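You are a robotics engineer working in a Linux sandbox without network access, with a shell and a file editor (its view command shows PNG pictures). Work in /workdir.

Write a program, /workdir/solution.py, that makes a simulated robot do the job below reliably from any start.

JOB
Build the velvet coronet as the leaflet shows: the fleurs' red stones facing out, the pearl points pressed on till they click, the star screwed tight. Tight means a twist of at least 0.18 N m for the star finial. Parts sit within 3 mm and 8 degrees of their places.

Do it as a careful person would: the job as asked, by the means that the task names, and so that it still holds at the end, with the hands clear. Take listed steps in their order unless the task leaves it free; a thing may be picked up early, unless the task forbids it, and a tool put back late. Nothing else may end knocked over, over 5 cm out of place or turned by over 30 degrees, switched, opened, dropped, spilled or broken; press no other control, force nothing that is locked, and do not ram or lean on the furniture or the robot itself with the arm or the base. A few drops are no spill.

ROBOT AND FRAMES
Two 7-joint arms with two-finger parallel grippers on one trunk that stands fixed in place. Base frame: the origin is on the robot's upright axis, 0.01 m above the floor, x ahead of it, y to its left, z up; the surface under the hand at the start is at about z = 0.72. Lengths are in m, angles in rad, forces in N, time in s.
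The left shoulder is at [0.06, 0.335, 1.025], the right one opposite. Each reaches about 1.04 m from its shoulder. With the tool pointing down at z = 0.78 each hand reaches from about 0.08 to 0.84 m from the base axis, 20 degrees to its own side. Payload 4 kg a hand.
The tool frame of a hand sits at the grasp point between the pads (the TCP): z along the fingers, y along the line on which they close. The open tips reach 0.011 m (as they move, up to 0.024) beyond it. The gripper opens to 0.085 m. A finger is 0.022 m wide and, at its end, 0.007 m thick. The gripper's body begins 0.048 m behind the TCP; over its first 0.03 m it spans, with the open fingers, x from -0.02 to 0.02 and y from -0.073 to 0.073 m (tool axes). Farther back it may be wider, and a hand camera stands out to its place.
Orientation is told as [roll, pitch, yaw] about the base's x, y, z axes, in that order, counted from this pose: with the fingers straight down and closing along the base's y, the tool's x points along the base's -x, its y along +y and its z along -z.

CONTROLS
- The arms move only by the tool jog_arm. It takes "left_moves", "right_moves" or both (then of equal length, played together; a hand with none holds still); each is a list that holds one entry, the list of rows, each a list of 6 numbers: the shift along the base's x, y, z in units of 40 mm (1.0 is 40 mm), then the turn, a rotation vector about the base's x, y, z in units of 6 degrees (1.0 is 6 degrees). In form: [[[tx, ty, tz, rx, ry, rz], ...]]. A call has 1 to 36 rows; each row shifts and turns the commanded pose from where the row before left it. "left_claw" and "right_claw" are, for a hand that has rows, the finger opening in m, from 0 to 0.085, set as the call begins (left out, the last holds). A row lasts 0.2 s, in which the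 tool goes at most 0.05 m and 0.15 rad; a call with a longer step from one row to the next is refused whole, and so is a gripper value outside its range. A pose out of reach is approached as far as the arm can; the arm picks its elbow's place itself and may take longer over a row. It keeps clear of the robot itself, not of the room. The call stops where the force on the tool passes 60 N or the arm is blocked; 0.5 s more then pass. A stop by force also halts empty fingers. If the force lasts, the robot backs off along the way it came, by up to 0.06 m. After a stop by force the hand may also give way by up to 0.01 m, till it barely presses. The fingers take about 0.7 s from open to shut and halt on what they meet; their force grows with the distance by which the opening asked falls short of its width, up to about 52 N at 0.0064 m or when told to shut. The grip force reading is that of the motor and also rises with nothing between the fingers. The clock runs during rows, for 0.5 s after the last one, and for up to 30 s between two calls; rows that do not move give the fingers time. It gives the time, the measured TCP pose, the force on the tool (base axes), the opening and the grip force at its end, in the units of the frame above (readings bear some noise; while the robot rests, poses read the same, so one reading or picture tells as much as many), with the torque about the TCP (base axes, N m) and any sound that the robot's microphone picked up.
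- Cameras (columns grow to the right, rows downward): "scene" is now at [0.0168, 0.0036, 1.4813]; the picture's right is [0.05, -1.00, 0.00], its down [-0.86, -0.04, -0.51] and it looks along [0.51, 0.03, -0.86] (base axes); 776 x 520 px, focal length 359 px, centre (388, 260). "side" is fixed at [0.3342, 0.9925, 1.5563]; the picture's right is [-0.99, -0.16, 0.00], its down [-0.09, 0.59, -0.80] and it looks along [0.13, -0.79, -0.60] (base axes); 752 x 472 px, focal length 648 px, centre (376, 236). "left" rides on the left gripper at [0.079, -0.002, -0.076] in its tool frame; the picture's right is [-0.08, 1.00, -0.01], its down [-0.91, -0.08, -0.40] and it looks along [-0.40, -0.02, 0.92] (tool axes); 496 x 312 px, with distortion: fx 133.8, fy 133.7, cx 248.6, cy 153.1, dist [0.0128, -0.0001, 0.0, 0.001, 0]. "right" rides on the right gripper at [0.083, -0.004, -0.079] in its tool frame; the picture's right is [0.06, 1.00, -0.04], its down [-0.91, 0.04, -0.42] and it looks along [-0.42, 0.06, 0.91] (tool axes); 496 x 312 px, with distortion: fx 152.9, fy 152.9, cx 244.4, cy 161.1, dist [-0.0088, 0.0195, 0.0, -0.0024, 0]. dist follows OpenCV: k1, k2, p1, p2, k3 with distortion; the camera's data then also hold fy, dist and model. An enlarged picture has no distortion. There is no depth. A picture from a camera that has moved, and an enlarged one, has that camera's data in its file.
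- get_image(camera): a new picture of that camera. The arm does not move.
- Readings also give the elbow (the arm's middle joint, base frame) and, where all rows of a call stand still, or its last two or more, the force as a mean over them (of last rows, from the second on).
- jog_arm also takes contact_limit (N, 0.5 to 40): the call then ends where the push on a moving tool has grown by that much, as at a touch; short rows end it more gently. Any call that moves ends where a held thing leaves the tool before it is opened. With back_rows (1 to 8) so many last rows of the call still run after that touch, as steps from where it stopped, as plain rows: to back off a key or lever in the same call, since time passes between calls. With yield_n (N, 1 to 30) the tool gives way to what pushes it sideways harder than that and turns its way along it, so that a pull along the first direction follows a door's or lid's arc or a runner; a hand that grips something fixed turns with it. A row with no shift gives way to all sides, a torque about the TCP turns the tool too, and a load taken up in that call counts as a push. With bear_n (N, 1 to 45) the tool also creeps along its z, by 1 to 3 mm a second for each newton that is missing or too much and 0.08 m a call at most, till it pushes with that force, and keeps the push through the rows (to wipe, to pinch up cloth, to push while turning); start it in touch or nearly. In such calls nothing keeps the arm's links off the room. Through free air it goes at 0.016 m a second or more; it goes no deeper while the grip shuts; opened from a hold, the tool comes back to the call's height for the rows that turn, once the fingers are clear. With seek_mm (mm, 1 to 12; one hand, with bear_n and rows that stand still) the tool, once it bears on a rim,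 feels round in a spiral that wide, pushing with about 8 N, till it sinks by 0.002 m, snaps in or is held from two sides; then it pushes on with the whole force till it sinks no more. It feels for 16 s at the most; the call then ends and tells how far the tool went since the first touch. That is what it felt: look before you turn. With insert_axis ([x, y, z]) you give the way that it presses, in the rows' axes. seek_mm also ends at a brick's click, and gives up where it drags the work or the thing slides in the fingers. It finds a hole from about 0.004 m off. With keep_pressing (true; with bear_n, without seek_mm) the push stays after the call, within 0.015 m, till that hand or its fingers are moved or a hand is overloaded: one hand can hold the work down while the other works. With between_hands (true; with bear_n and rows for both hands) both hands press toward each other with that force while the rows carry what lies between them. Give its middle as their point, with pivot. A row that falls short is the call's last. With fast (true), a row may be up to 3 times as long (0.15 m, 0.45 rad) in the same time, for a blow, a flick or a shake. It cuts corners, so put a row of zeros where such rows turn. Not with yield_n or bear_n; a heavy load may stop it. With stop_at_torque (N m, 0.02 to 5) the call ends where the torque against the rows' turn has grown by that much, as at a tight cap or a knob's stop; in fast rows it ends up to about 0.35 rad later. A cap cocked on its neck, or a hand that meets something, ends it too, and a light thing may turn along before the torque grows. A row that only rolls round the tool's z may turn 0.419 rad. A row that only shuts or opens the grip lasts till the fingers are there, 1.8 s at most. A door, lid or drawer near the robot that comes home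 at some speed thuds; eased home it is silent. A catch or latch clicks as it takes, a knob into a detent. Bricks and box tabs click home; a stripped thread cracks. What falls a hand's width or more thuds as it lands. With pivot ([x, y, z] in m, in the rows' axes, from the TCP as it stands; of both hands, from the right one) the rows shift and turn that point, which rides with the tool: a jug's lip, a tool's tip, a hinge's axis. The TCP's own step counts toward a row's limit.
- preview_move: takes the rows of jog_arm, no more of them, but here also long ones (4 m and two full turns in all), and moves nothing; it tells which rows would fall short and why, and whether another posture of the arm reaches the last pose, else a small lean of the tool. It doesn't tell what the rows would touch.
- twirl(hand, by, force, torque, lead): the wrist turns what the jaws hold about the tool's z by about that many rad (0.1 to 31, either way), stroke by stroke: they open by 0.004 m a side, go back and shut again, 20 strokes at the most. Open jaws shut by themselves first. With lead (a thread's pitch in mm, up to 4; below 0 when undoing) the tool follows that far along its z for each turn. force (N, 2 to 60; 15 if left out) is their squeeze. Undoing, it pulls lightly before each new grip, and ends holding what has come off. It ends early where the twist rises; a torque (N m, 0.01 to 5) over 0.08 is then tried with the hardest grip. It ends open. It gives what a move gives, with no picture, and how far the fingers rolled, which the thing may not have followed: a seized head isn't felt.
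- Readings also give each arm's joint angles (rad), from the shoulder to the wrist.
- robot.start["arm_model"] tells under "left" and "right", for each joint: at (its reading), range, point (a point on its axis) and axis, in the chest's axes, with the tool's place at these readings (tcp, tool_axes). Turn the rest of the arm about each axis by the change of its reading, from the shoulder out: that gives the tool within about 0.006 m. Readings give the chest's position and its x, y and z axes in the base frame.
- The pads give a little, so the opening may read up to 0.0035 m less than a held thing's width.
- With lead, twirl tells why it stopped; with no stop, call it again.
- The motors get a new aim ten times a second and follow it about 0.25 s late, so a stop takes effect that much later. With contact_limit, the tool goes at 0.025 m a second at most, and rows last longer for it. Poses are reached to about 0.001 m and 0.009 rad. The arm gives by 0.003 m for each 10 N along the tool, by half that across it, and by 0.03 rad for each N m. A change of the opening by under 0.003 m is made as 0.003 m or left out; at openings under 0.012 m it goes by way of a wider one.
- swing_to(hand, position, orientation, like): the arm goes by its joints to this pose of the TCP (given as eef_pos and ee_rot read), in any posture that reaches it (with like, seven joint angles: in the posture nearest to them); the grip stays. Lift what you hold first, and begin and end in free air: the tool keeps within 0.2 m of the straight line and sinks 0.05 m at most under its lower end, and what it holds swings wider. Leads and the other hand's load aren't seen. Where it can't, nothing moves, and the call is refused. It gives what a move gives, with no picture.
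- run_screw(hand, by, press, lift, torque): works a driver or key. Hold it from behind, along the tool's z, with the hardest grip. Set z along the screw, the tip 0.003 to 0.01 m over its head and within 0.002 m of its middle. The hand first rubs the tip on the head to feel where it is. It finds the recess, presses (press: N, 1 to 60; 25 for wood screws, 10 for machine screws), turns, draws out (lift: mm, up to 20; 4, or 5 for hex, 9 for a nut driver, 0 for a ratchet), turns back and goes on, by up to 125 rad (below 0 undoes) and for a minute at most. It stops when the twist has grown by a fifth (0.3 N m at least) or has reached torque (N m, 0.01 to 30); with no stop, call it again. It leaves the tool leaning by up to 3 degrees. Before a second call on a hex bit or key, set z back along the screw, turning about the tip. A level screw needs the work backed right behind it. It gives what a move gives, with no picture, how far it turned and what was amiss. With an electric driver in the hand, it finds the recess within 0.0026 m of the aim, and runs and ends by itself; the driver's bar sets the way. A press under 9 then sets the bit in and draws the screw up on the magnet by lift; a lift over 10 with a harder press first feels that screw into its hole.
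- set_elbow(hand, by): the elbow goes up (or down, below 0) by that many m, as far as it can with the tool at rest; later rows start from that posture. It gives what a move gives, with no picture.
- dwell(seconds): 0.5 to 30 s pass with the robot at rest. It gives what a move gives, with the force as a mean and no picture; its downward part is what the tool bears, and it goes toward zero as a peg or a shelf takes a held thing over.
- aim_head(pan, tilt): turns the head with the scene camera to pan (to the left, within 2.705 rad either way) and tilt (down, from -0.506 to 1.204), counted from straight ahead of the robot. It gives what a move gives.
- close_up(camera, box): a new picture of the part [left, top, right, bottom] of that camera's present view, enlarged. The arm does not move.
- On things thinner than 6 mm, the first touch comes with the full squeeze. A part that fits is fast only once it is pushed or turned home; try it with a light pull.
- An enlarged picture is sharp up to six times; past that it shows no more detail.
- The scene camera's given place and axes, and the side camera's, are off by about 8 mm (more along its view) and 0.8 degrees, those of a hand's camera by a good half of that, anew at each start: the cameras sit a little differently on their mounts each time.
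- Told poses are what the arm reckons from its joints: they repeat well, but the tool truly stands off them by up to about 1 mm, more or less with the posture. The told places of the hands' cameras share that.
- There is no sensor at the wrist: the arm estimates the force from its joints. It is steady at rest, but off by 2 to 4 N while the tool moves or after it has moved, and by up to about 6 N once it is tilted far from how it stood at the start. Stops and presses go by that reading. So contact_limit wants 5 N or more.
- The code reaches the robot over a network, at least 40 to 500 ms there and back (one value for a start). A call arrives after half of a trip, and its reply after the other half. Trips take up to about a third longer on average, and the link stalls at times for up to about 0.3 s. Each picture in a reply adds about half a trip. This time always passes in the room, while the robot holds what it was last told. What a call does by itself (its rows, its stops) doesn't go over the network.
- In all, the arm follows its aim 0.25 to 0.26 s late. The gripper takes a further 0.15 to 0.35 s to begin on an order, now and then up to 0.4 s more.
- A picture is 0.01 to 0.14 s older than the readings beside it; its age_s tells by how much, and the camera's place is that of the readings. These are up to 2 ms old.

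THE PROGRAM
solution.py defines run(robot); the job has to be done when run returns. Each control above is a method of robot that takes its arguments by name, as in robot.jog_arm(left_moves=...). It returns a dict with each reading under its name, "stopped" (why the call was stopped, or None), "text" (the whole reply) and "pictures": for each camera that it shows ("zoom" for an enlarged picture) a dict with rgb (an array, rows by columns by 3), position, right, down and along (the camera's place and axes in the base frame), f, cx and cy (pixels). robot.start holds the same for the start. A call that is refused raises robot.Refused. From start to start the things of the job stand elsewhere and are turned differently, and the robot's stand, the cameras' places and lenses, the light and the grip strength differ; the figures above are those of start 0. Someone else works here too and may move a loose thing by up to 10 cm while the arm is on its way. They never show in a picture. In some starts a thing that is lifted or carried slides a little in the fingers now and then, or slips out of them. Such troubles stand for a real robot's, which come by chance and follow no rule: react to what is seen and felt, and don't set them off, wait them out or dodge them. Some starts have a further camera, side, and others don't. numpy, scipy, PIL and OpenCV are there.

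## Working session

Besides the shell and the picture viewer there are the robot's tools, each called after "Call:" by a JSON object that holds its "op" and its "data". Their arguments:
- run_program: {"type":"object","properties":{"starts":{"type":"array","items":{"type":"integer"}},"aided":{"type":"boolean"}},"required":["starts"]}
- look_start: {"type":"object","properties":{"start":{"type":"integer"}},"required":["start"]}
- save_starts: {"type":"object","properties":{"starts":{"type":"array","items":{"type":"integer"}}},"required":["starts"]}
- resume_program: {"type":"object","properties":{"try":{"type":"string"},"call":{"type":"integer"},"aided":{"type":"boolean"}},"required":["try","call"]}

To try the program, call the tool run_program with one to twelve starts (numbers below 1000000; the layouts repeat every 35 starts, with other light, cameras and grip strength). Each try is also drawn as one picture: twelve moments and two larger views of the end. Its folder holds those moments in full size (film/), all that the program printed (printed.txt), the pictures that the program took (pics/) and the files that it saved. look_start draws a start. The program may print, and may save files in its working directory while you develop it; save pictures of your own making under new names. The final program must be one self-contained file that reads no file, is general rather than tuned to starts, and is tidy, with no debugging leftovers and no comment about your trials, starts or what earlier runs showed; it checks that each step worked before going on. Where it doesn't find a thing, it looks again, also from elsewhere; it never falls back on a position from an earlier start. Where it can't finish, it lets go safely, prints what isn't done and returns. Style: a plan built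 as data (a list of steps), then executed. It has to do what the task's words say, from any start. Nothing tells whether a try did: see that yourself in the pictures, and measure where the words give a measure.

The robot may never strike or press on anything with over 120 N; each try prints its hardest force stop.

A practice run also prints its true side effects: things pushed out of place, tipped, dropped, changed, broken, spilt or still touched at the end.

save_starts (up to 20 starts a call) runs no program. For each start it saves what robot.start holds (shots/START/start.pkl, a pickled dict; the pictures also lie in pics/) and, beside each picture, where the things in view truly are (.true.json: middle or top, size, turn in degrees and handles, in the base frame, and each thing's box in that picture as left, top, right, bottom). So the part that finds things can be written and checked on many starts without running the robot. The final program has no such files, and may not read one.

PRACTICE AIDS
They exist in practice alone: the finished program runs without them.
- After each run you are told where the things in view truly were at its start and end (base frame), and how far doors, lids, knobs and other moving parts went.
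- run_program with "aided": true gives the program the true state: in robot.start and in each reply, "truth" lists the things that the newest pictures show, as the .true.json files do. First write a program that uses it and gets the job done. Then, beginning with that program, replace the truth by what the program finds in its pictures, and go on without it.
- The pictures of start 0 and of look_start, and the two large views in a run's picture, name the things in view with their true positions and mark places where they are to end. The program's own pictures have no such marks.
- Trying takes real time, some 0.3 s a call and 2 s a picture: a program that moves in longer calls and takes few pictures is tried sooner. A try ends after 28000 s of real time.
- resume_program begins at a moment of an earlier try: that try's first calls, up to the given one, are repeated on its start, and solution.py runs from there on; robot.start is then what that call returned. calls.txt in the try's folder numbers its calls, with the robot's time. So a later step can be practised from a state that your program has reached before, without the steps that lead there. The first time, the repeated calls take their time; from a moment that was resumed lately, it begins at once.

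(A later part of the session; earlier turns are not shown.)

Call:
{"op": "run_program", "data": {"starts": [2,3,4,6,7,8,9,17], "aided": true}}

```text
start 2: the program ran to its end; ended at 1226 s after 728 calls; force stops 0; side effects: none; picture: runs/020_start2/film.png
truly, at the start (base frame, m): coronet band middle [0.487, 0.019, 0.823], turned -94.0 degrees; velvet dome middle [0.451, 0.331, 0.784], turned 126.0 degrees; silver arch middle [0.542, 0.236, 0.789], turned -94.0 degrees; gold arch middle [0.605, 0.231, 0.792], turned -94.0 degrees; gold fleur middle [0.372, -0.105, 0.777], turned 76.0 degrees; gold fleur middle [0.442, -0.129, 0.778], turned 86.0 degrees; gold fleur middle [0.512, -0.134, 0.778], turned 86.0 degrees; gold fleur middle [0.582, -0.138, 0.778], turned 86.0 degrees; gold collar middle [0.356, -0.248, 0.751], turned -55.0 degrees; blue orb middle [0.538, -0.29, 0.76], turned 44.0 degrees; pearl point middle [0.491, -0.279, 0.753], turned 75.0 degrees; pearl point middle [0.478, -0.314, 0.749], turned -94.0 degrees; pearl point middle [0.508, -0.194, 0.764], turned -94.0 degrees; pearl point middle [0.6, -0.296, 0.753], turned -51.0 degrees; star finial middle [0.622, -0.316, 0.744], turned -81.0 degrees; coronet board middle [0.487, 0.019, 0.75], turned -94.0 degrees
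truly, at the end (base frame, m): coronet band middle [0.489, 0.018, 0.823], turned -99.0 degrees; velvet dome middle [0.489, 0.018, 0.804], turned -24.0 degrees; silver arch middle [0.489, 0.018, 0.809], turned 81.0 degrees; gold arch middle [0.489, 0.018, 0.812], turned -9.0 degrees; gold fleur middle [0.478, -0.056, 0.804], turned -97.0 degrees; gold fleur middle [0.563, 0.008, 0.804], turned -8.0 degrees; gold fleur middle [0.415, 0.029, 0.804], turned 172.0 degrees; gold fleur middle [0.5, 0.093, 0.804], turned 82.0 degrees; gold collar middle [0.489, 0.018, 0.859], turned 138.0 degrees; blue orb middle [0.489, 0.019, 0.877], turned -95.0 degrees; pearl point middle [0.43, -0.025, 0.807], turned 151.0 degrees; pearl point middle [0.548, 0.062, 0.807], turned 143.0 degrees; pearl point middle [0.533, -0.041, 0.807], turned -54.0 degrees; pearl point middle [0.445, 0.077, 0.807], turned 167.0 degrees; star finial middle [0.489, 0.018, 0.91], turned -91.0 degrees
truly, parts that move: teal mailer left inner wall turns from 90 (shut) to 0 (open) degrees: -0 at the start, -0 to -0 on the way, -0 at the end
real 1952 wait 1729 cpu 158 calls 728 pics 153

start 3: the program ran to its end; ended at 595 s after 266 calls; force stops 0; side effects: coronet pearl is still touched; picture: runs/020_start3/film.png
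truly, at the start (base frame, m): coronet band middle [0.45, 0.024, 0.815], turned -94.0 degrees; velvet dome middle [0.396, 0.24, 0.778], turned -94.0 degrees; silver arch middle [0.504, 0.232, 0.783], turned -94.0 degrees; gold arch middle [0.565, 0.227, 0.786], turned -94.0 degrees; gold fleur middle [0.348, -0.093, 0.771], turned 86.0 degrees; gold fleur middle [0.405, -0.117, 0.772], turned 86.0 degrees; gold fleur middle [0.473, -0.122, 0.772], turned 86.0 degrees; gold fleur middle [0.54, -0.128, 0.772], turned 86.0 degrees; gold collar middle [0.319, -0.233, 0.746], turned 33.0 degrees; blue orb middle [0.347, -0.318, 0.746], turned -141.0 degrees; pearl point middle [0.313, -0.142, 0.748], turned 25.0 degrees; pearl point middle [0.419, -0.28, 0.748], turned 176.0 degrees; pearl point middle [0.416, -0.322, 0.74], turned -24.0 degrees; pearl point middle [0.47, -0.332, 0.74], turned -137.0 degrees; star finial middle [0.541, -0.333, 0.739], turned 14.0 degrees; coronet board middle [0.45, 0.024, 0.745], turned -94.0 degrees
truly, at the end (base frame, m): coronet band middle [0.45, 0.024, 0.815], turned -94.0 degrees; velvet dome middle [0.396, 0.24, 0.778], turned -94.0 degrees; silver arch middle [0.504, 0.232, 0.783], turned -94.0 degrees; gold arch middle [0.565, 0.227, 0.786], turned -94.0 degrees; gold fleur middle [0.522, 0.019, 0.797], turned -4.0 degrees; gold fleur middle [0.456, 0.096, 0.797], turned 87.0 degrees; gold fleur middle [0.445, -0.048, 0.797], turned -94.0 degrees; gold fleur middle [0.378, 0.029, 0.797], turned 177.0 degrees; gold collar middle [0.319, -0.233, 0.746], turned 33.0 degrees; blue orb middle [0.347, -0.318, 0.746], turned -141.0 degrees; pearl point middle [0.313, -0.142, 0.748], turned 25.0 degrees; pearl point middle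 [0.496, -0.03, 0.8], turned 175.0 degrees; pearl point middle [0.504, 0.07, 0.8], turned -177.0 degrees; pearl point middle [0.47, -0.332, 0.769], turned -129.0 degrees; star finial middle [0.541, -0.333, 0.739], turned 14.0 degrees; coronet board middle [0.45, 0.024, 0.745], turned -94.0 degrees
Not done: the pearl point at 225 degrees (the right hand has no free way)
CRASH Traceback (most recent call last):
  File "solution.py", line 2269, in run
    try: _run(REC)
         ~~~~^^^^^
  File "solution.py", line 2190, in run
    fitter.mover.park(arm)
    ~~~~~~~~~~~~~~~~~^^^^^
  File "solution.py", line 1312, in park
    self.travel_to_any(arm, spots[np.argsort(costs)[::3]])
    ~~~~~~~~~~~~~~~~~~^^^^^^^^^^^^^^^^^^^^^^^^^^^^^^^^^^^^
  File "solution.py", line 1348, in travel_to_any
    raise Trouble(f"the {arm.hand} hand has no free way")
<run_path>.Trouble: the right hand has no free way

real 818 wait 631 cpu 129 calls 266 pics 80

start 4: the program ran to its end; ended at 828 s after 522 calls; force stops 0; side effects: none; picture: runs/020_start4/film.png
truly, at the start (base frame, m): coronet band middle [0.577, 0.05, 0.808], turned -76.0 degrees; velvet dome middle [0.452, 0.247, 0.769], turned -76.0 degrees; silver arch middle [0.562, 0.274, 0.774], turned -76.0 degrees; gold arch middle [0.624, 0.289, 0.777], turned -76.0 degrees; gold fleur middle [0.522, -0.135, 0.762], turned 112.0 degrees; gold fleur middle [0.579, -0.104, 0.763], turned 104.0 degrees; gold fleur middle [0.648, -0.087, 0.763], turned 104.0 degrees; gold fleur middle [0.716, -0.07, 0.763], turned 104.0 degrees; gold collar middle [0.563, -0.239, 0.736], turned -76.0 degrees; blue orb middle [0.602, -0.267, 0.745], turned -110.0 degrees; pearl point middle [0.53, -0.187, 0.748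], turned -25.0 degrees; pearl point middle [0.538, -0.276, 0.738], turned 159.0 degrees; pearl point middle [0.507, -0.222, 0.738], turned -179.0 degrees; pearl point middle [0.745, -0.23, 0.738], turned -119.0 degrees; star finial middle [0.755, -0.275, 0.728], turned -62.0 degrees; coronet board middle [0.577, 0.05, 0.734], turned -76.0 degrees
truly, at the end (base frame, m): coronet band middle [0.577, 0.05, 0.808], turned -76.0 degrees; velvet dome middle [0.577, 0.05, 0.789], turned -26.0 degrees; silver arch middle [0.578, 0.05, 0.794], turned 104.0 degrees; gold arch middle [0.577, 0.051, 0.797], turned 14.0 degrees; gold fleur middle [0.65, 0.068, 0.788], turned 15.0 degrees; gold fleur middle [0.595, -0.023, 0.788], turned -77.0 degrees; gold fleur middle [0.505, 0.032, 0.788], turned -166.0 degrees; gold fleur middle [0.559, 0.123, 0.788], turned 105.0 degrees; gold collar middle [0.578, 0.051, 0.844], turned -180.0 degrees; blue orb middle [0.578, 0.051, 0.862], turned -48.0 degrees; pearl point middle [0.64, 0.012, 0.792], turned 79.0 degrees; pearl point middle [0.514, 0.088, 0.792], turned 85.0 degrees; pearl point middle [0.615, 0.113, 0.792], turned -16.0 degrees; pearl point middle [0.539, -0.013, 0.792], turned -169.0 degrees; star finial middle [0.755, -0.271, 0.728], turned -39.0 degrees
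Not done: the star (there is no room to grip the star)
real 1064 wait 820 cpu 156 calls 522 pics 156

start 6: the program ran to its end; ended at 942 s after 627 calls; force stops 0; side effects: none; picture: runs/020_start6/film.png
truly, at the start (base frame, m): coronet band middle [0.674, 0.041, 0.807], turned -79.0 degrees; velvet dome middle [0.561, 0.245, 0.768], turned -79.0 degrees; silver arch middle [0.672, 0.266, 0.773], turned -79.0 degrees; gold arch middle [0.735, 0.278, 0.776], turned -79.0 degrees; gold fleur middle [0.602, -0.114, 0.761], turned 103.0 degrees; gold fleur middle [0.667, -0.114, 0.762], turned 101.0 degrees; gold fleur middle [0.737, -0.101, 0.762], turned 101.0 degrees; gold fleur middle [0.807, -0.088, 0.762], turned 101.0 degrees; gold collar middle [0.686, -0.295, 0.731], turned 8.0 degrees; blue orb middle [0.726, -0.232, 0.744], turned -79.0 degrees; pearl point middle [0.589, -0.221, 0.737], turned -134.0 degrees; pearl point middle [0.634, -0.253, 0.737], turned -87.0 degrees; pearl point middle [0.609, -0.287, 0.737], turned 134.0 degrees; pearl point middle [0.832, -0.284, 0.728], turned -152.0 degrees; star finial middle [0.889, -0.262, 0.727], turned -10.0 degrees; coronet board middle [0.674, 0.041, 0.733], turned -79.0 degrees
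truly, at the end (base frame, m): coronet band middle [0.675, 0.041, 0.807], turned -79.0 degrees; velvet dome middle [0.676, 0.042, 0.788], turned -22.0 degrees; silver arch middle [0.676, 0.042, 0.793], turned 100.0 degrees; gold arch middle [0.676, 0.042, 0.796], turned 11.0 degrees; gold fleur middle [0.69, -0.032, 0.787], turned -79.0 degrees; gold fleur middle [0.749, 0.056, 0.787], turned 11.0 degrees; gold fleur middle [0.602, 0.028, 0.787], turned -169.0 degrees; gold fleur middle [0.662, 0.116, 0.787], turned 101.0 degrees; gold collar middle [0.676, 0.042, 0.843], turned 10.0 degrees; blue orb middle [0.676, 0.042, 0.862], turned -34.0 degrees; pearl point middle [0.614, 0.083, 0.791], turned -137.0 degrees; pearl point middle [0.717, 0.103, 0.791], turned -167.0 degrees; pearl point middle [0.736, 0.0, 0.791], turned 164.0 degrees; pearl point middle [0.634, -0.02, 0.791], turned -59.0 degrees; star finial middle [0.889, -0.262, 0.727], turned -10.0 degrees
Not done: the star (there is no room to grip the star)
real 1265 wait 1024 cpu 161 calls 627 pics 169

start 7: the program ran to its end; ended at 1251 s after 745 calls; force stops 0; side effects: none; picture: runs/020_start7/film.png
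truly, at the start (base frame, m): coronet band middle [0.454, 0.066, 0.809], turned -76.0 degrees; velvet dome middle [0.331, 0.258, 0.772], turned -76.0 degrees; silver arch middle [0.438, 0.285, 0.776], turned -76.0 degrees; gold arch middle [0.499, 0.3, 0.779], turned -76.0 degrees; gold fleur middle [0.39, -0.102, 0.766], turned 104.0 degrees; gold fleur middle [0.457, -0.085, 0.766], turned 104.0 degrees; gold fleur middle [0.524, -0.068, 0.766], turned 104.0 degrees; gold fleur middle [0.591, -0.051, 0.766], turned 104.0 degrees; gold collar middle [0.441, -0.216, 0.739], turned -76.0 degrees; blue orb middle [0.499, -0.299, 0.739], turned 139.0 degrees; pearl point middle [0.398, -0.218, 0.741], turned 162.0 degrees; pearl point middle [0.568, -0.296, 0.732], turned -113.0 degrees; pearl point middle [0.419, -0.287, 0.732], turned -118.0 degrees; pearl point middle [0.605, -0.108, 0.751], turned -76.0 degrees; star finial middle [0.599, -0.176, 0.753], turned -76.0 degrees; coronet leaflet middle [0.733, 0.164, 0.858], turned -72.0 degrees
truly, at the end (base frame, m): coronet band middle [0.402, 0.123, 0.809], turned -76.0 degrees; velvet dome middle [0.402, 0.124, 0.791], turned -117.0 degrees; silver arch middle [0.402, 0.124, 0.796], turned 104.0 degrees; gold arch middle [0.402, 0.124, 0.799], turned 14.0 degrees; gold fleur middle [0.472, 0.141, 0.79], turned 14.0 degrees; gold fleur middle [0.42, 0.053, 0.79], turned -76.0 degrees; gold fleur middle [0.384, 0.195, 0.79], turned 104.0 degrees; gold fleur middle [0.331, 0.106, 0.79], turned -166.0 degrees; gold collar middle [0.402, 0.124, 0.844], turned 48.0 degrees; blue orb middle [0.402, 0.124, 0.863], turned -108.0 degrees; pearl point middle [0.34, 0.16, 0.794], turned 149.0 degrees; pearl point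 middle [0.439, 0.185, 0.794], turned -67.0 degrees; pearl point middle [0.365, 0.061, 0.794], turned -43.0 degrees; pearl point middle [0.463, 0.086, 0.794], turned 21.0 degrees; star finial middle [0.402, 0.123, 0.895], turned 165.0 degrees
real 2022 wait 1778 cpu 171 calls 745 pics 170

start 8: the program ran to its end; ended at 999 s after 601 calls; force stops 0; side effects: coronet star is still touched; picture: runs/020_start8/film.png
truly, at the start (base frame, m): coronet band middle [0.479, 0.057, 0.808], turned -76.0 degrees; velvet dome middle [0.353, 0.253, 0.769], turned -76.0 degrees; silver arch middle [0.463, 0.281, 0.774], turned -76.0 degrees; gold arch middle [0.525, 0.297, 0.777], turned -76.0 degrees; gold fleur middle [0.406, -0.102, 0.762], turned 90.0 degrees; gold fleur middle [0.481, -0.098, 0.763], turned 104.0 degrees; gold fleur middle [0.55, -0.08, 0.763], turned 104.0 degrees; gold fleur middle [0.618, -0.063, 0.763], turned 104.0 degrees; gold collar middle [0.439, -0.218, 0.736], turned -32.0 degrees; blue orb middle [0.547, -0.212, 0.745], turned -76.0 degrees; pearl point middle [0.506, -0.284, 0.729], turned 29.0 degrees; pearl point middle [0.54, -0.252, 0.738], turned 27.0 degrees; pearl point middle [0.454, -0.297, 0.729], turned 178.0 degrees; pearl point middle [0.706, -0.254, 0.729], turned 106.0 degrees; star finial middle [0.595, -0.266, 0.728], turned 167.0 degrees; coronet board middle [0.479, 0.057, 0.734], turned -76.0 degrees
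truly, at the end (base frame, m): coronet band middle [0.478, 0.057, 0.808], turned -76.0 degrees; velvet dome middle [0.479, 0.057, 0.789], turned -156.0 degrees; silver arch middle [0.478, 0.057, 0.794], turned 104.0 degrees; gold arch middle [0.479, 0.057, 0.797], turned 14.0 degrees; gold fleur middle [0.46, 0.131, 0.788], turned 104.0 degrees; gold fleur middle [0.406, 0.038, 0.788], turned -164.0 degrees; gold fleur middle [0.551, 0.076, 0.788], turned 14.0 degrees; gold fleur middle [0.497, -0.016, 0.788], turned -75.0 degrees; gold collar middle [0.478, 0.057, 0.844], turned -21.0 degrees; blue orb middle [0.478, 0.057, 0.862], turned -102.0 degrees; pearl point middle [0.516, 0.121, 0.791], turned 11.0 degrees; pearl point middle [0.542, 0.02, 0.791], turned -97.0 degrees; pearl point middle [0.415, 0.095, 0.791], turned -77.0 degrees; pearl point middle [0.441, -0.006, 0.791], turned 69.0 degrees; star finial middle [0.595, -0.266, 0.758], turned 165.0 degrees; coronet leaflet middle [0.773, 0.032, 0.855], turned -74.0 degrees
Not done: the star (the right hand has no free way)
CRASH Traceback (most recent call last):
  File "solution.py", line 2269, in run
    try: _run(REC)
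         ~~~~^^^^^
  File "solution.py", line 2190, in run
    fitter.mover.park(arm)
    ~~~~~~~~~~~~~~~~~^^^^^
  File "solution.py", line 1312, in park
    self.travel_to_any(arm, spots[np.argsort(costs)[::3]])
    ~~~~~~~~~~~~~~~~~~^^^^^^^^^^^^^^^^^^^^^^^^^^^^^^^^^^^^
  File "solution.py", line 1348, in travel_to_any
    raise Trouble(f"the {arm.hand} hand has no free way")
<run_path>.Trouble: the right hand has no free way

real 1262 wait 1001 cpu 178 calls 601 pics 159

start 9: the program ran to its end; ended at 1641 s after 788 calls; force stops 0; side effects: none; picture: runs/020_start9/film.png
truly, at the start (base frame, m): coronet band middle [0.483, 0.073, 0.825], turned -95.0 degrees; velvet dome middle [0.427, 0.301, 0.786], turned -95.0 degrees; silver arch middle [0.54, 0.292, 0.791], turned -95.0 degrees; gold arch middle [0.604, 0.287, 0.794], turned -95.0 degrees; gold fleur middle [0.366, -0.043, 0.779], turned 99.0 degrees; gold fleur middle [0.436, -0.076, 0.78], turned 85.0 degrees; gold fleur middle [0.507, -0.081, 0.78], turned 85.0 degrees; gold fleur middle [0.578, -0.087, 0.78], turned 85.0 degrees; gold collar middle [0.373, -0.226, 0.753], turned 128.0 degrees; blue orb middle [0.448, -0.23, 0.762], turned 43.0 degrees; pearl point middle [0.356, -0.104, 0.755], turned 34.0 degrees; pearl point middle [0.336, -0.134, 0.755], turned 151.0 degrees; pearl point middle [0.382, -0.175, 0.755], turned -23.0 degrees; pearl point middle [0.586, -0.253, 0.755], turned -43.0 degrees; star finial middle [0.545, -0.212, 0.767], turned -95.0 degrees; coronet board middle [0.483, 0.073, 0.751], turned -95.0 degrees
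truly, at the end (base frame, m): coronet band middle [0.482, 0.074, 0.825], turned -96.0 degrees; velvet dome middle [0.482, 0.074, 0.806], turned -90.0 degrees; silver arch middle [0.482, 0.074, 0.811], turned 83.0 degrees; gold arch middle [0.483, 0.074, 0.814], turned 173.0 degrees; gold fleur middle [0.474, -0.002, 0.806], turned -96.0 degrees; gold fleur middle [0.49, 0.149, 0.806], turned 84.0 degrees; gold fleur middle [0.407, 0.082, 0.806], turned 173.0 degrees; gold fleur middle [0.557, 0.065, 0.806], turned -7.0 degrees; gold collar middle [0.483, 0.074, 0.861], turned -129.0 degrees; blue orb middle [0.483, 0.074, 0.88], turned 133.0 degrees; pearl point middle [0.424, 0.027, 0.809], turned 6.0 degrees; pearl point middle [0.529, 0.016, 0.809], turned 145.0 degrees; pearl point middle [0.436, 0.132, 0.809], turned -108.0 degrees; pearl point middle [0.54, 0.12, 0.809], turned -80.0 degrees; star finial middle [0.482, 0.074, 0.913], turned 32.0 degrees
real 2613 wait 2289 cpu 240 calls 788 pics 191

start 17: the program ran to its end; ended at 1600 s after 870 calls; force stops 0; side effects: none; picture: runs/020_start17/film.png
truly, at the start (base frame, m): coronet band middle [0.574, 0.057, 0.816], turned -100.0 degrees; velvet dome middle [0.523, 0.385, 0.778], turned -158.0 degrees; silver arch middle [0.652, 0.266, 0.783], turned -100.0 degrees; gold arch middle [0.715, 0.255, 0.786], turned -100.0 degrees; gold fleur middle [0.439, -0.091, 0.771], turned 79.0 degrees; gold fleur middle [0.513, -0.084, 0.772], turned 80.0 degrees; gold fleur middle [0.582, -0.097, 0.772], turned 80.0 degrees; gold fleur middle [0.651, -0.109, 0.772], turned 80.0 degrees; gold collar middle [0.439, -0.151, 0.745], turned -129.0 degrees; blue orb middle [0.589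, -0.288, 0.747], turned -165.0 degrees; pearl point middle [0.547, -0.256, 0.747], turned 2.0 degrees; pearl point middle [0.413, -0.269, 0.738], turned 65.0 degrees; pearl point middle [0.571, -0.156, 0.757], turned -100.0 degrees; pearl point middle [0.64, -0.168, 0.757], turned -100.0 degrees; star finial middle [0.669, -0.306, 0.737], turned 71.0 degrees; coronet board middle [0.574, 0.057, 0.743], turned -100.0 degrees
truly, at the end (base frame, m): coronet band middle [0.576, 0.059, 0.816], turned -103.0 degrees; velvet dome middle [0.576, 0.059, 0.798], turned -28.0 degrees; silver arch middle [0.576, 0.059, 0.803], turned -103.0 degrees; gold arch middle [0.576, 0.059, 0.805], turned -13.0 degrees; gold fleur middle [0.649, 0.043, 0.797], turned -13.0 degrees; gold fleur middle [0.559, -0.014, 0.797], turned -103.0 degrees; gold fleur middle [0.592, 0.132, 0.797], turned 77.0 degrees; gold fleur middle [0.504, 0.076, 0.797], turned 167.0 degrees; gold collar middle [0.576, 0.059, 0.852], turned -108.0 degrees; blue orb middle [0.576, 0.059, 0.871], turned -142.0 degrees; pearl point middle [0.537, 0.121, 0.8], turned 72.0 degrees; pearl point middle [0.514, 0.02, 0.8], turned -135.0 degrees; pearl point middle [0.638, 0.098, 0.8], turned -156.0 degrees; pearl point middle [0.615, -0.003, 0.8], turned 6.0 degrees; star finial middle [0.576, 0.059, 0.903], turned 99.0 degrees
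truly, parts that move: teal mailer right inner wall turns from 90 (shut) to 0 (open) degrees: -0 at the start, -0 to -0 on the way, -0 at the end
real 2532 wait 2287 cpu 176 calls 870 pics 194
```

```bash
cd /workdir && wc -l src/* && ls runs | tail -20
```

```text
   102 src/a_geom.py
   397 src/b_vision.py
   158 src/c_models.py
   230 src/d_rig.py
   177 src/e_parts.py
   122 src/f_bench.py
   162 src/g_motion.py
   174 src/h_setup.py
   176 src/i_sight.py
   165 src/j_plan.py
   327 src/k_work.py
  2190 total
013_start0
013_start8
014_start0
014_start1
015_start0
015_start1
015_start7
015_start9
016_start1
017_start1
018_start1
019_start1
020_start17
020_start2
020_start3
020_start4
020_start6
020_start7
020_start8
020_start9
```

```bash
cd /workdir && cat src/k_work.py
```

```text
# ---------------------------------------------------------------- handling the parts

HOVER = 0.015
THREAD, PITCH = 4.1, 0.8


@dataclass(frozen=True)
class Step:
    """A part, its seat on the band (angle in degrees, the rest in mm), and what makes it fast there.

    level is the height of the seated part's foot, entry that at which it meets the band.
    """
    name: str
    angle: float
    radius: float
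    level: float
    entry: float
    yaw: float = 0
    fasten: str = "leave"

    def __str__(self):
        return f"the {self.name}" + (f" at {self.angle} degrees" if self.radius else "")


class Fitter:
    """Carries out the steps."""

    def __init__(self, rig, bench):
        self.rig, self.bench = rig, bench
        self.sight, self.mover = Sight(rig, bench), Mover(rig, bench)
        self.seated = {}

    def seat(self, step):
        mm, half = self.bench.mm, self.bench.kinds[step.name].half
        return (self.bench.band.pose @ turn(z=step.angle * DEG) @ shift(step.radius * mm, 0, step.level * mm + half)
                @ turn(z=step.yaw * DEG))

    def drop(self, step):
        return (step.entry - step.level) * self.bench.mm

    def planner(self, step, part):
        return Planner(self.rig, self.bench, part, self.seat(step), self.drop(step) + HOVER)

    def holder(self):
        """The arm that holds a part, if any. A part that has left the fingers is lost from sight."""
        for arm in self.rig.arms.values():
            if arm.load and arm.opening < 1.5 * MM:
                arm.load.put(None)
                arm.load = None
        return next((arm for arm in self.rig.arms.values() if arm.load), None)

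    def check_hold(self, arm):
        if self.holder() is not arm:
            raise Trouble("the part has slipped out of the fingers")

    def look_round(self):
        for arm in self.rig.arms.values():
            self.mover.park(arm)
        view = self.rig.cameras["scene"].look(survey_points(self.bench.board.pose), (3, 2))
        self.sight.follow_band(view)
        self.sight.survey(view)

    def close_views(self, arm, point, radius):
        """Two views of what is round a point, from different sides."""
        self.mover.park(arm.other)
        spots = next(filter(None, (self.mover.lookouts(arm, point, 0.12 + radius + more) for more in (0, 0.04, 0.1))), [])
        if not spots:
            raise Trouble(f"the {arm.hand} hand cannot get a view there")
        rays = unit(np.array([apply(spot, arm.camera.mount[:3, 3]) for spot in spots]) - point)
        costs = strain(arm.hand, np.array(spots))
        rolls = Posture(arm.hand, np.array(spots)).roll
        one = np.argmin(costs + 0.2 * abs(rolls - arm.roll))
        two = np.argmin(costs + 0.2 * abs(rolls - rolls[one]) - 5 * np.minimum(length(rays - rays[one]), 0.8))
        views = []
        for index in (one, two):
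            self.mover.travel(arm, spots[index])
            around = point + ball(radius, 0, "space", 8).points
            views.append(self.sight.learn_grounds(arm.camera.look(around)))
        return views

    def choose(self, step):
        """The loose part that is easiest to take for a step, and an arm that can look at it."""
        if self.bench.missing(self.bench.kinds[step.name]):
            self.look_round()
        offers = [(self.planner(step, part).picking(part.kind.standard(part.pose)), part)
                  for part in self.bench.loose(step.name) if part.known]
        if not offers:
            raise Trouble(f"no {step.name} is to be seen")
        reach, part = min(offers, key=lambda offer: offer[0].cost)
        return part, reach.arm or self.rig.arms["left" if part.position[1] > 0 else "right"]

    def examine(self, part, arm):
        """Looks closely at a part and at those round it."""
        views = self.close_views(arm, part.position, part.kind.radius + 0.035)
        neighbours = [other for other in self.bench.loose() if other.known and other is not part
                      and length(other.position - part.position) < 0.05]
        for thing in (part, *neighbours):
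            self.sight.inspect(thing, views)
        if not part.known:
            raise Trouble(f"the {part.kind.name} is not where it seemed to be")
        return views

    @staticmethod
    def withdraw(arm, opening):
        arm.set_fingers(opening)
        arm.slide(arm.aim @ shift(z=-BACK_OFF))

    def close_in(self, reach):
        """Takes the open hand from just behind a grip to it, and shuts it."""
        arm, width = reach.arm, reach.grip.width
        arm.feel(reach.tool, step=4.5 * MM)
        if close(arm.pose, reach.tool, 2.5 * MM, 3 * DEG):
            arm.set_fingers(0)
            if max(width - 5 * MM, 1.5 * MM) < arm.opening < width + 3 * MM:
                return
        self.withdraw(arm, reach.opening)
        raise Trouble("the fingers have not got hold of the part")

    def pick(self, step):
        part, looker = self.choose(step)
        views = self.examine(part, looker)
        part.put(part.kind.standard(part.pose))
        reach = self.planner(step, part).picking(part.pose)
        if not reach:
            raise Trouble(f"there is no room to grip the {step.name}")
        arm = reach.arm
        self.mover.park(arm.other)
        self.mover.travel(arm, reach.tool @ shift(z=-BACK_OFF), reach.opening)
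        self.sight.confirm(part, [*views, self.sight.learn_grounds(arm.camera.look(part.surroundings(8 * MM)))])
        self.close_in(replace(reach, frame=part.pose))
        arm.take(part, reach.grip)
        arm.slide(shift(z=0.03) @ arm.aim, 8 * MM)
        self.check_hold(arm)

    def hand_over(self, reach):
        taker, giver = reach.arm, reach.arm.other
        part = giver.load
        self.mover.park(taker)
        self.mover.travel(giver, reach.frame @ inverse(part.local))
        self.mover.travel(taker, reach.tool @ shift(z=-BACK_OFF), reach.opening)
        self.check_hold(giver)
        self.sight.confirm(part, [arm.camera.look(part.surroundings(8 * MM)) for arm in (giver, taker)])
        part.put(part.pose, giver)
        self.close_in(replace(reach, frame=part.pose))
        taker.take(part, reach.grip)
        giver.load = None
        self.withdraw(giver, giver.grip.width + 0.016)
        self.mover.park(giver)
        self.check_hold(taker)

    def lay_down(self, arm, planner):
        part, grip = arm.load, replace(arm.grip, frame=inverse(arm.load.local))
        reach = planner.laying(arm, grip, part.kind.steady)
        if reach.cost > 40:
            reach = planner.laying(arm, grip, [part.kind.resting(part.pose)])
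        if not reach:
            raise Trouble(f"there is no room to set the {part.kind.name} down")
        self.mover.park(arm.other)
        self.mover.travel(arm, shift(z=0.02) @ reach.tool)
        self.check_hold(arm)
        arm.feel(shift(z=-1.3 * MM) @ reach.tool)
        part.put(part.pose)
        arm.load = None
        self.withdraw(arm, reach.opening)

    def bring(self, step):
        """Gets a part over its seat, in a grip that can put it there."""
        for _ in range(12):
            arm = self.holder()
            if not arm:
                self.pick(step)
                continue
            planner, grip = self.planner(step, arm.load), replace(arm.grip, frame=inverse(arm.load.local))
            if reach := planner.seating(arm, grip):
                self.mover.park(arm.other)
                self.mover.travel(arm, shift(z=self.drop(step) + HOVER) @ reach.tool)
                self.check_hold(arm)
                self.mover.watch(arm)
                self.sight.take_aim(arm)
                seat = arm.load.kind.nearest(self.seat(step), arm.load.pose)
                aimed = replace(reach, grip=replace(grip, frame=inverse(arm.load.local)), frame=seat)
                if close(reach.tool, aimed.tool, 4 * MM, 5 * DEG):
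                    return aimed
            elif reach := planner.handing(arm, grip):
                self.hand_over(reach)
            else:
                self.lay_down(arm, planner)
        raise Trouble(f"the {step.name} cannot be brought over its place")

    def insert(self, step, reach):
        """Lowers the load till it bears on its seat. Where it catches on the way, it is tried a little aside."""
        arm, height = reach.arm, self.drop(step) + 3 * MM
        for aside in (0, *(1.6 * MM * np.exp(2j * np.pi * np.arange(6) / 6))):
            goal = shift(aside.real, aside.imag) @ reach.tool
            arm.slide(shift(z=height) @ goal, 6 * MM)
            touched = arm.feel(shift(z=-11 * MM) @ goal, 8)
            self.check_hold(arm)
            if touched and abs(arm.pose - goal)[2, 3] < 3 * MM:
                return
            arm.slide(shift(z=height) @ goal, 6 * MM)
        arm.slide(shift(z=HOVER) @ arm.aim)
        raise Trouble(f"{step} has not gone in")

    def release(self, arm, frame, opening):
        """Leaves the load on the band."""
        arm.ease()
        arm.load.put(frame, self.bench.band)
        arm.load = None
        self.withdraw(arm, opening)

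    def has_clicked(self):
        return self.rig.has_heard("snap")

    def press(self, reach):
        """Presses the load down till it has clicked: in the fingers, and if that won't do, under their tips."""
        arm, part = reach.arm, reach.arm.load
        arm.bear(48, self.has_clicked)
        self.release(arm, reach.frame, reach.opening)
        for _ in range(3):
            if self.has_clicked():
                return
            top = pose(apply(part.pose, (0, 0, part.kind.half)), reach.tool[:3, :3]) @ shift(z=-tip(0))
            arm.set_fingers(0)
            arm.slide(shift(z=8 * MM) @ top)
            arm.feel(shift(z=-8 * MM) @ top, 6, 2 * MM)
            arm.bear(52, self.has_clicked)
            arm.ease()
            arm.slide(top @ shift(z=-0.025))
        raise Trouble("the pearl point has not clicked")

    def twist(self, arm, angle, **options):
        """Turns the tool clockwise about the post while it keeps pressing, and tells whether something stopped it."""
        post, count = pose(self.bench.band.position), int(angle / 0.14) + 1
        lean = difference(arm.pose, arm.aim)
        return arm.follow([moved(post @ turn(z=-angle * (i + 1) / count) @ inverse(post) @ arm.pose, lean)
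                           for i in range(count)], pressing=True, **options)

    def regrip(self, arm, height):
        """Lets go of the load on the post and takes it again from straight above, with room to turn on."""
        part = arm.load
        frame = shift(*self.bench.band.position[:2], height) @ turn(z=heading(part.pose))
        grip = min((grip for grip in part.kind.grips if grip.use == "fit"), key=lambda grip: grip.frame[2, 2])
        self.release(arm, frame, 0.02)
        rooms = [arm.room(Posture(arm.hand, frame @ twin @ grip.frame).roll) for twin in part.kind.twins]
        frame = frame @ part.kind.twins[np.argmax([room * (room < 2 * MOST_ROLL) for room in rooms])]
        self.mover.travel(arm, frame @ grip.frame @ shift(z=-BACK_OFF))
        self.close_in(Reach(arm, grip, frame, 0.02))
        arm.take(part, grip)

    def tighten(self, arm):
        """Turns on in small steps till the load is tight and in line with the band, and tells whether it is tight."""
        arm.bear(32)
        for _ in range(12):
            self.twist(arm, 10 * DEG)
            if arm.reading("ft_torque")[2] > 0.9:
                break
        return arm.reading("ft_torque")[2] > 0.35

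    def screw(self, reach):
        """Screws the load down stroke by stroke, bearing on it so that the band stays put, till it is tight."""
        arm, turned = reach.arm, 0
        while turned < 10 * 2 * np.pi:
            angle = np.clip(arm.room(arm.roll) - 0.3, 0.1, np.pi if turned else 1.5)
            arm.bear(20 if turned else 10)
            stopped = self.twist(arm, angle, stop_at_torque=0.25)
            turned += angle
            height = reach.frame[2, 3] - min(THREAD, PITCH * turned / (2 * np.pi)) * self.bench.mm
            self.regrip(arm, height)
            if stopped and self.tighten(arm):
                return self.release(arm, arm.load.pose, 0.02)
            arm.ease()
        self.release(arm, arm.load.pose, 0.02)
        raise Trouble("the star does not get tight")

    def leave(self, reach):
        self.release(reach.arm, reach.frame, reach.opening)

    def mount(self, step):
        if step not in self.seated:
            reach = self.bring(step)
            self.rig.sounds.clear()
            self.insert(step, reach)
            self.seated[step] = reach.arm.load
            getattr(self, step.fasten)(reach)
        part = self.seated[step]
        self.sight.sees_in_place(part, [arm.camera.look(part.surroundings(8 * MM)) for arm in self.rig.arms.values()])


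# ---------------------------------------------------------------- the plan

PLAN = [
    *(Step("fleur", angle, RIM, level=25.3, entry=40.4, yaw=-90) for angle in (0, 90, 180, 270)),
    *(Step("pearl point", angle, RIM, level=42.3, entry=49.8, fasten="press") for angle in (45, 135, 225, 315)),
    Step("dome", 0, 0, level=19.2, entry=148.1),
    Step("silver arch", 0, 0, level=19.2, entry=78),
    Step("gold arch", 90, 0, level=19.2, entry=78),
    Step("collar", 0, 0, level=104.3, entry=148.1),
    Step("orb", 0, 0, level=113.9, entry=148.1),
    Step("star", 0, 0, level=144.4, entry=148.1, fasten="screw"),
]


def persist(action, tries):
    """Does something again till it works."""
    for _ in range(tries - 1):
        try:
            return action()
        except Trouble:
            continue
    return action()


def run(robot):
    rig = Rig(robot)
    bench, overview = persist(lambda: take_bearings(rig, [step.name for step in PLAN]), 4)
    fitter = Fitter(rig, bench)
    fitter.sight.survey(overview)
    for step in PLAN:
        try:
            persist(lambda: fitter.mount(step), 6)
        except Trouble as trouble:
            print(f"Not done: {step} ({trouble})")
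            break
    for arm in rig.arms.values():
        fitter.mover.park(arm)
```

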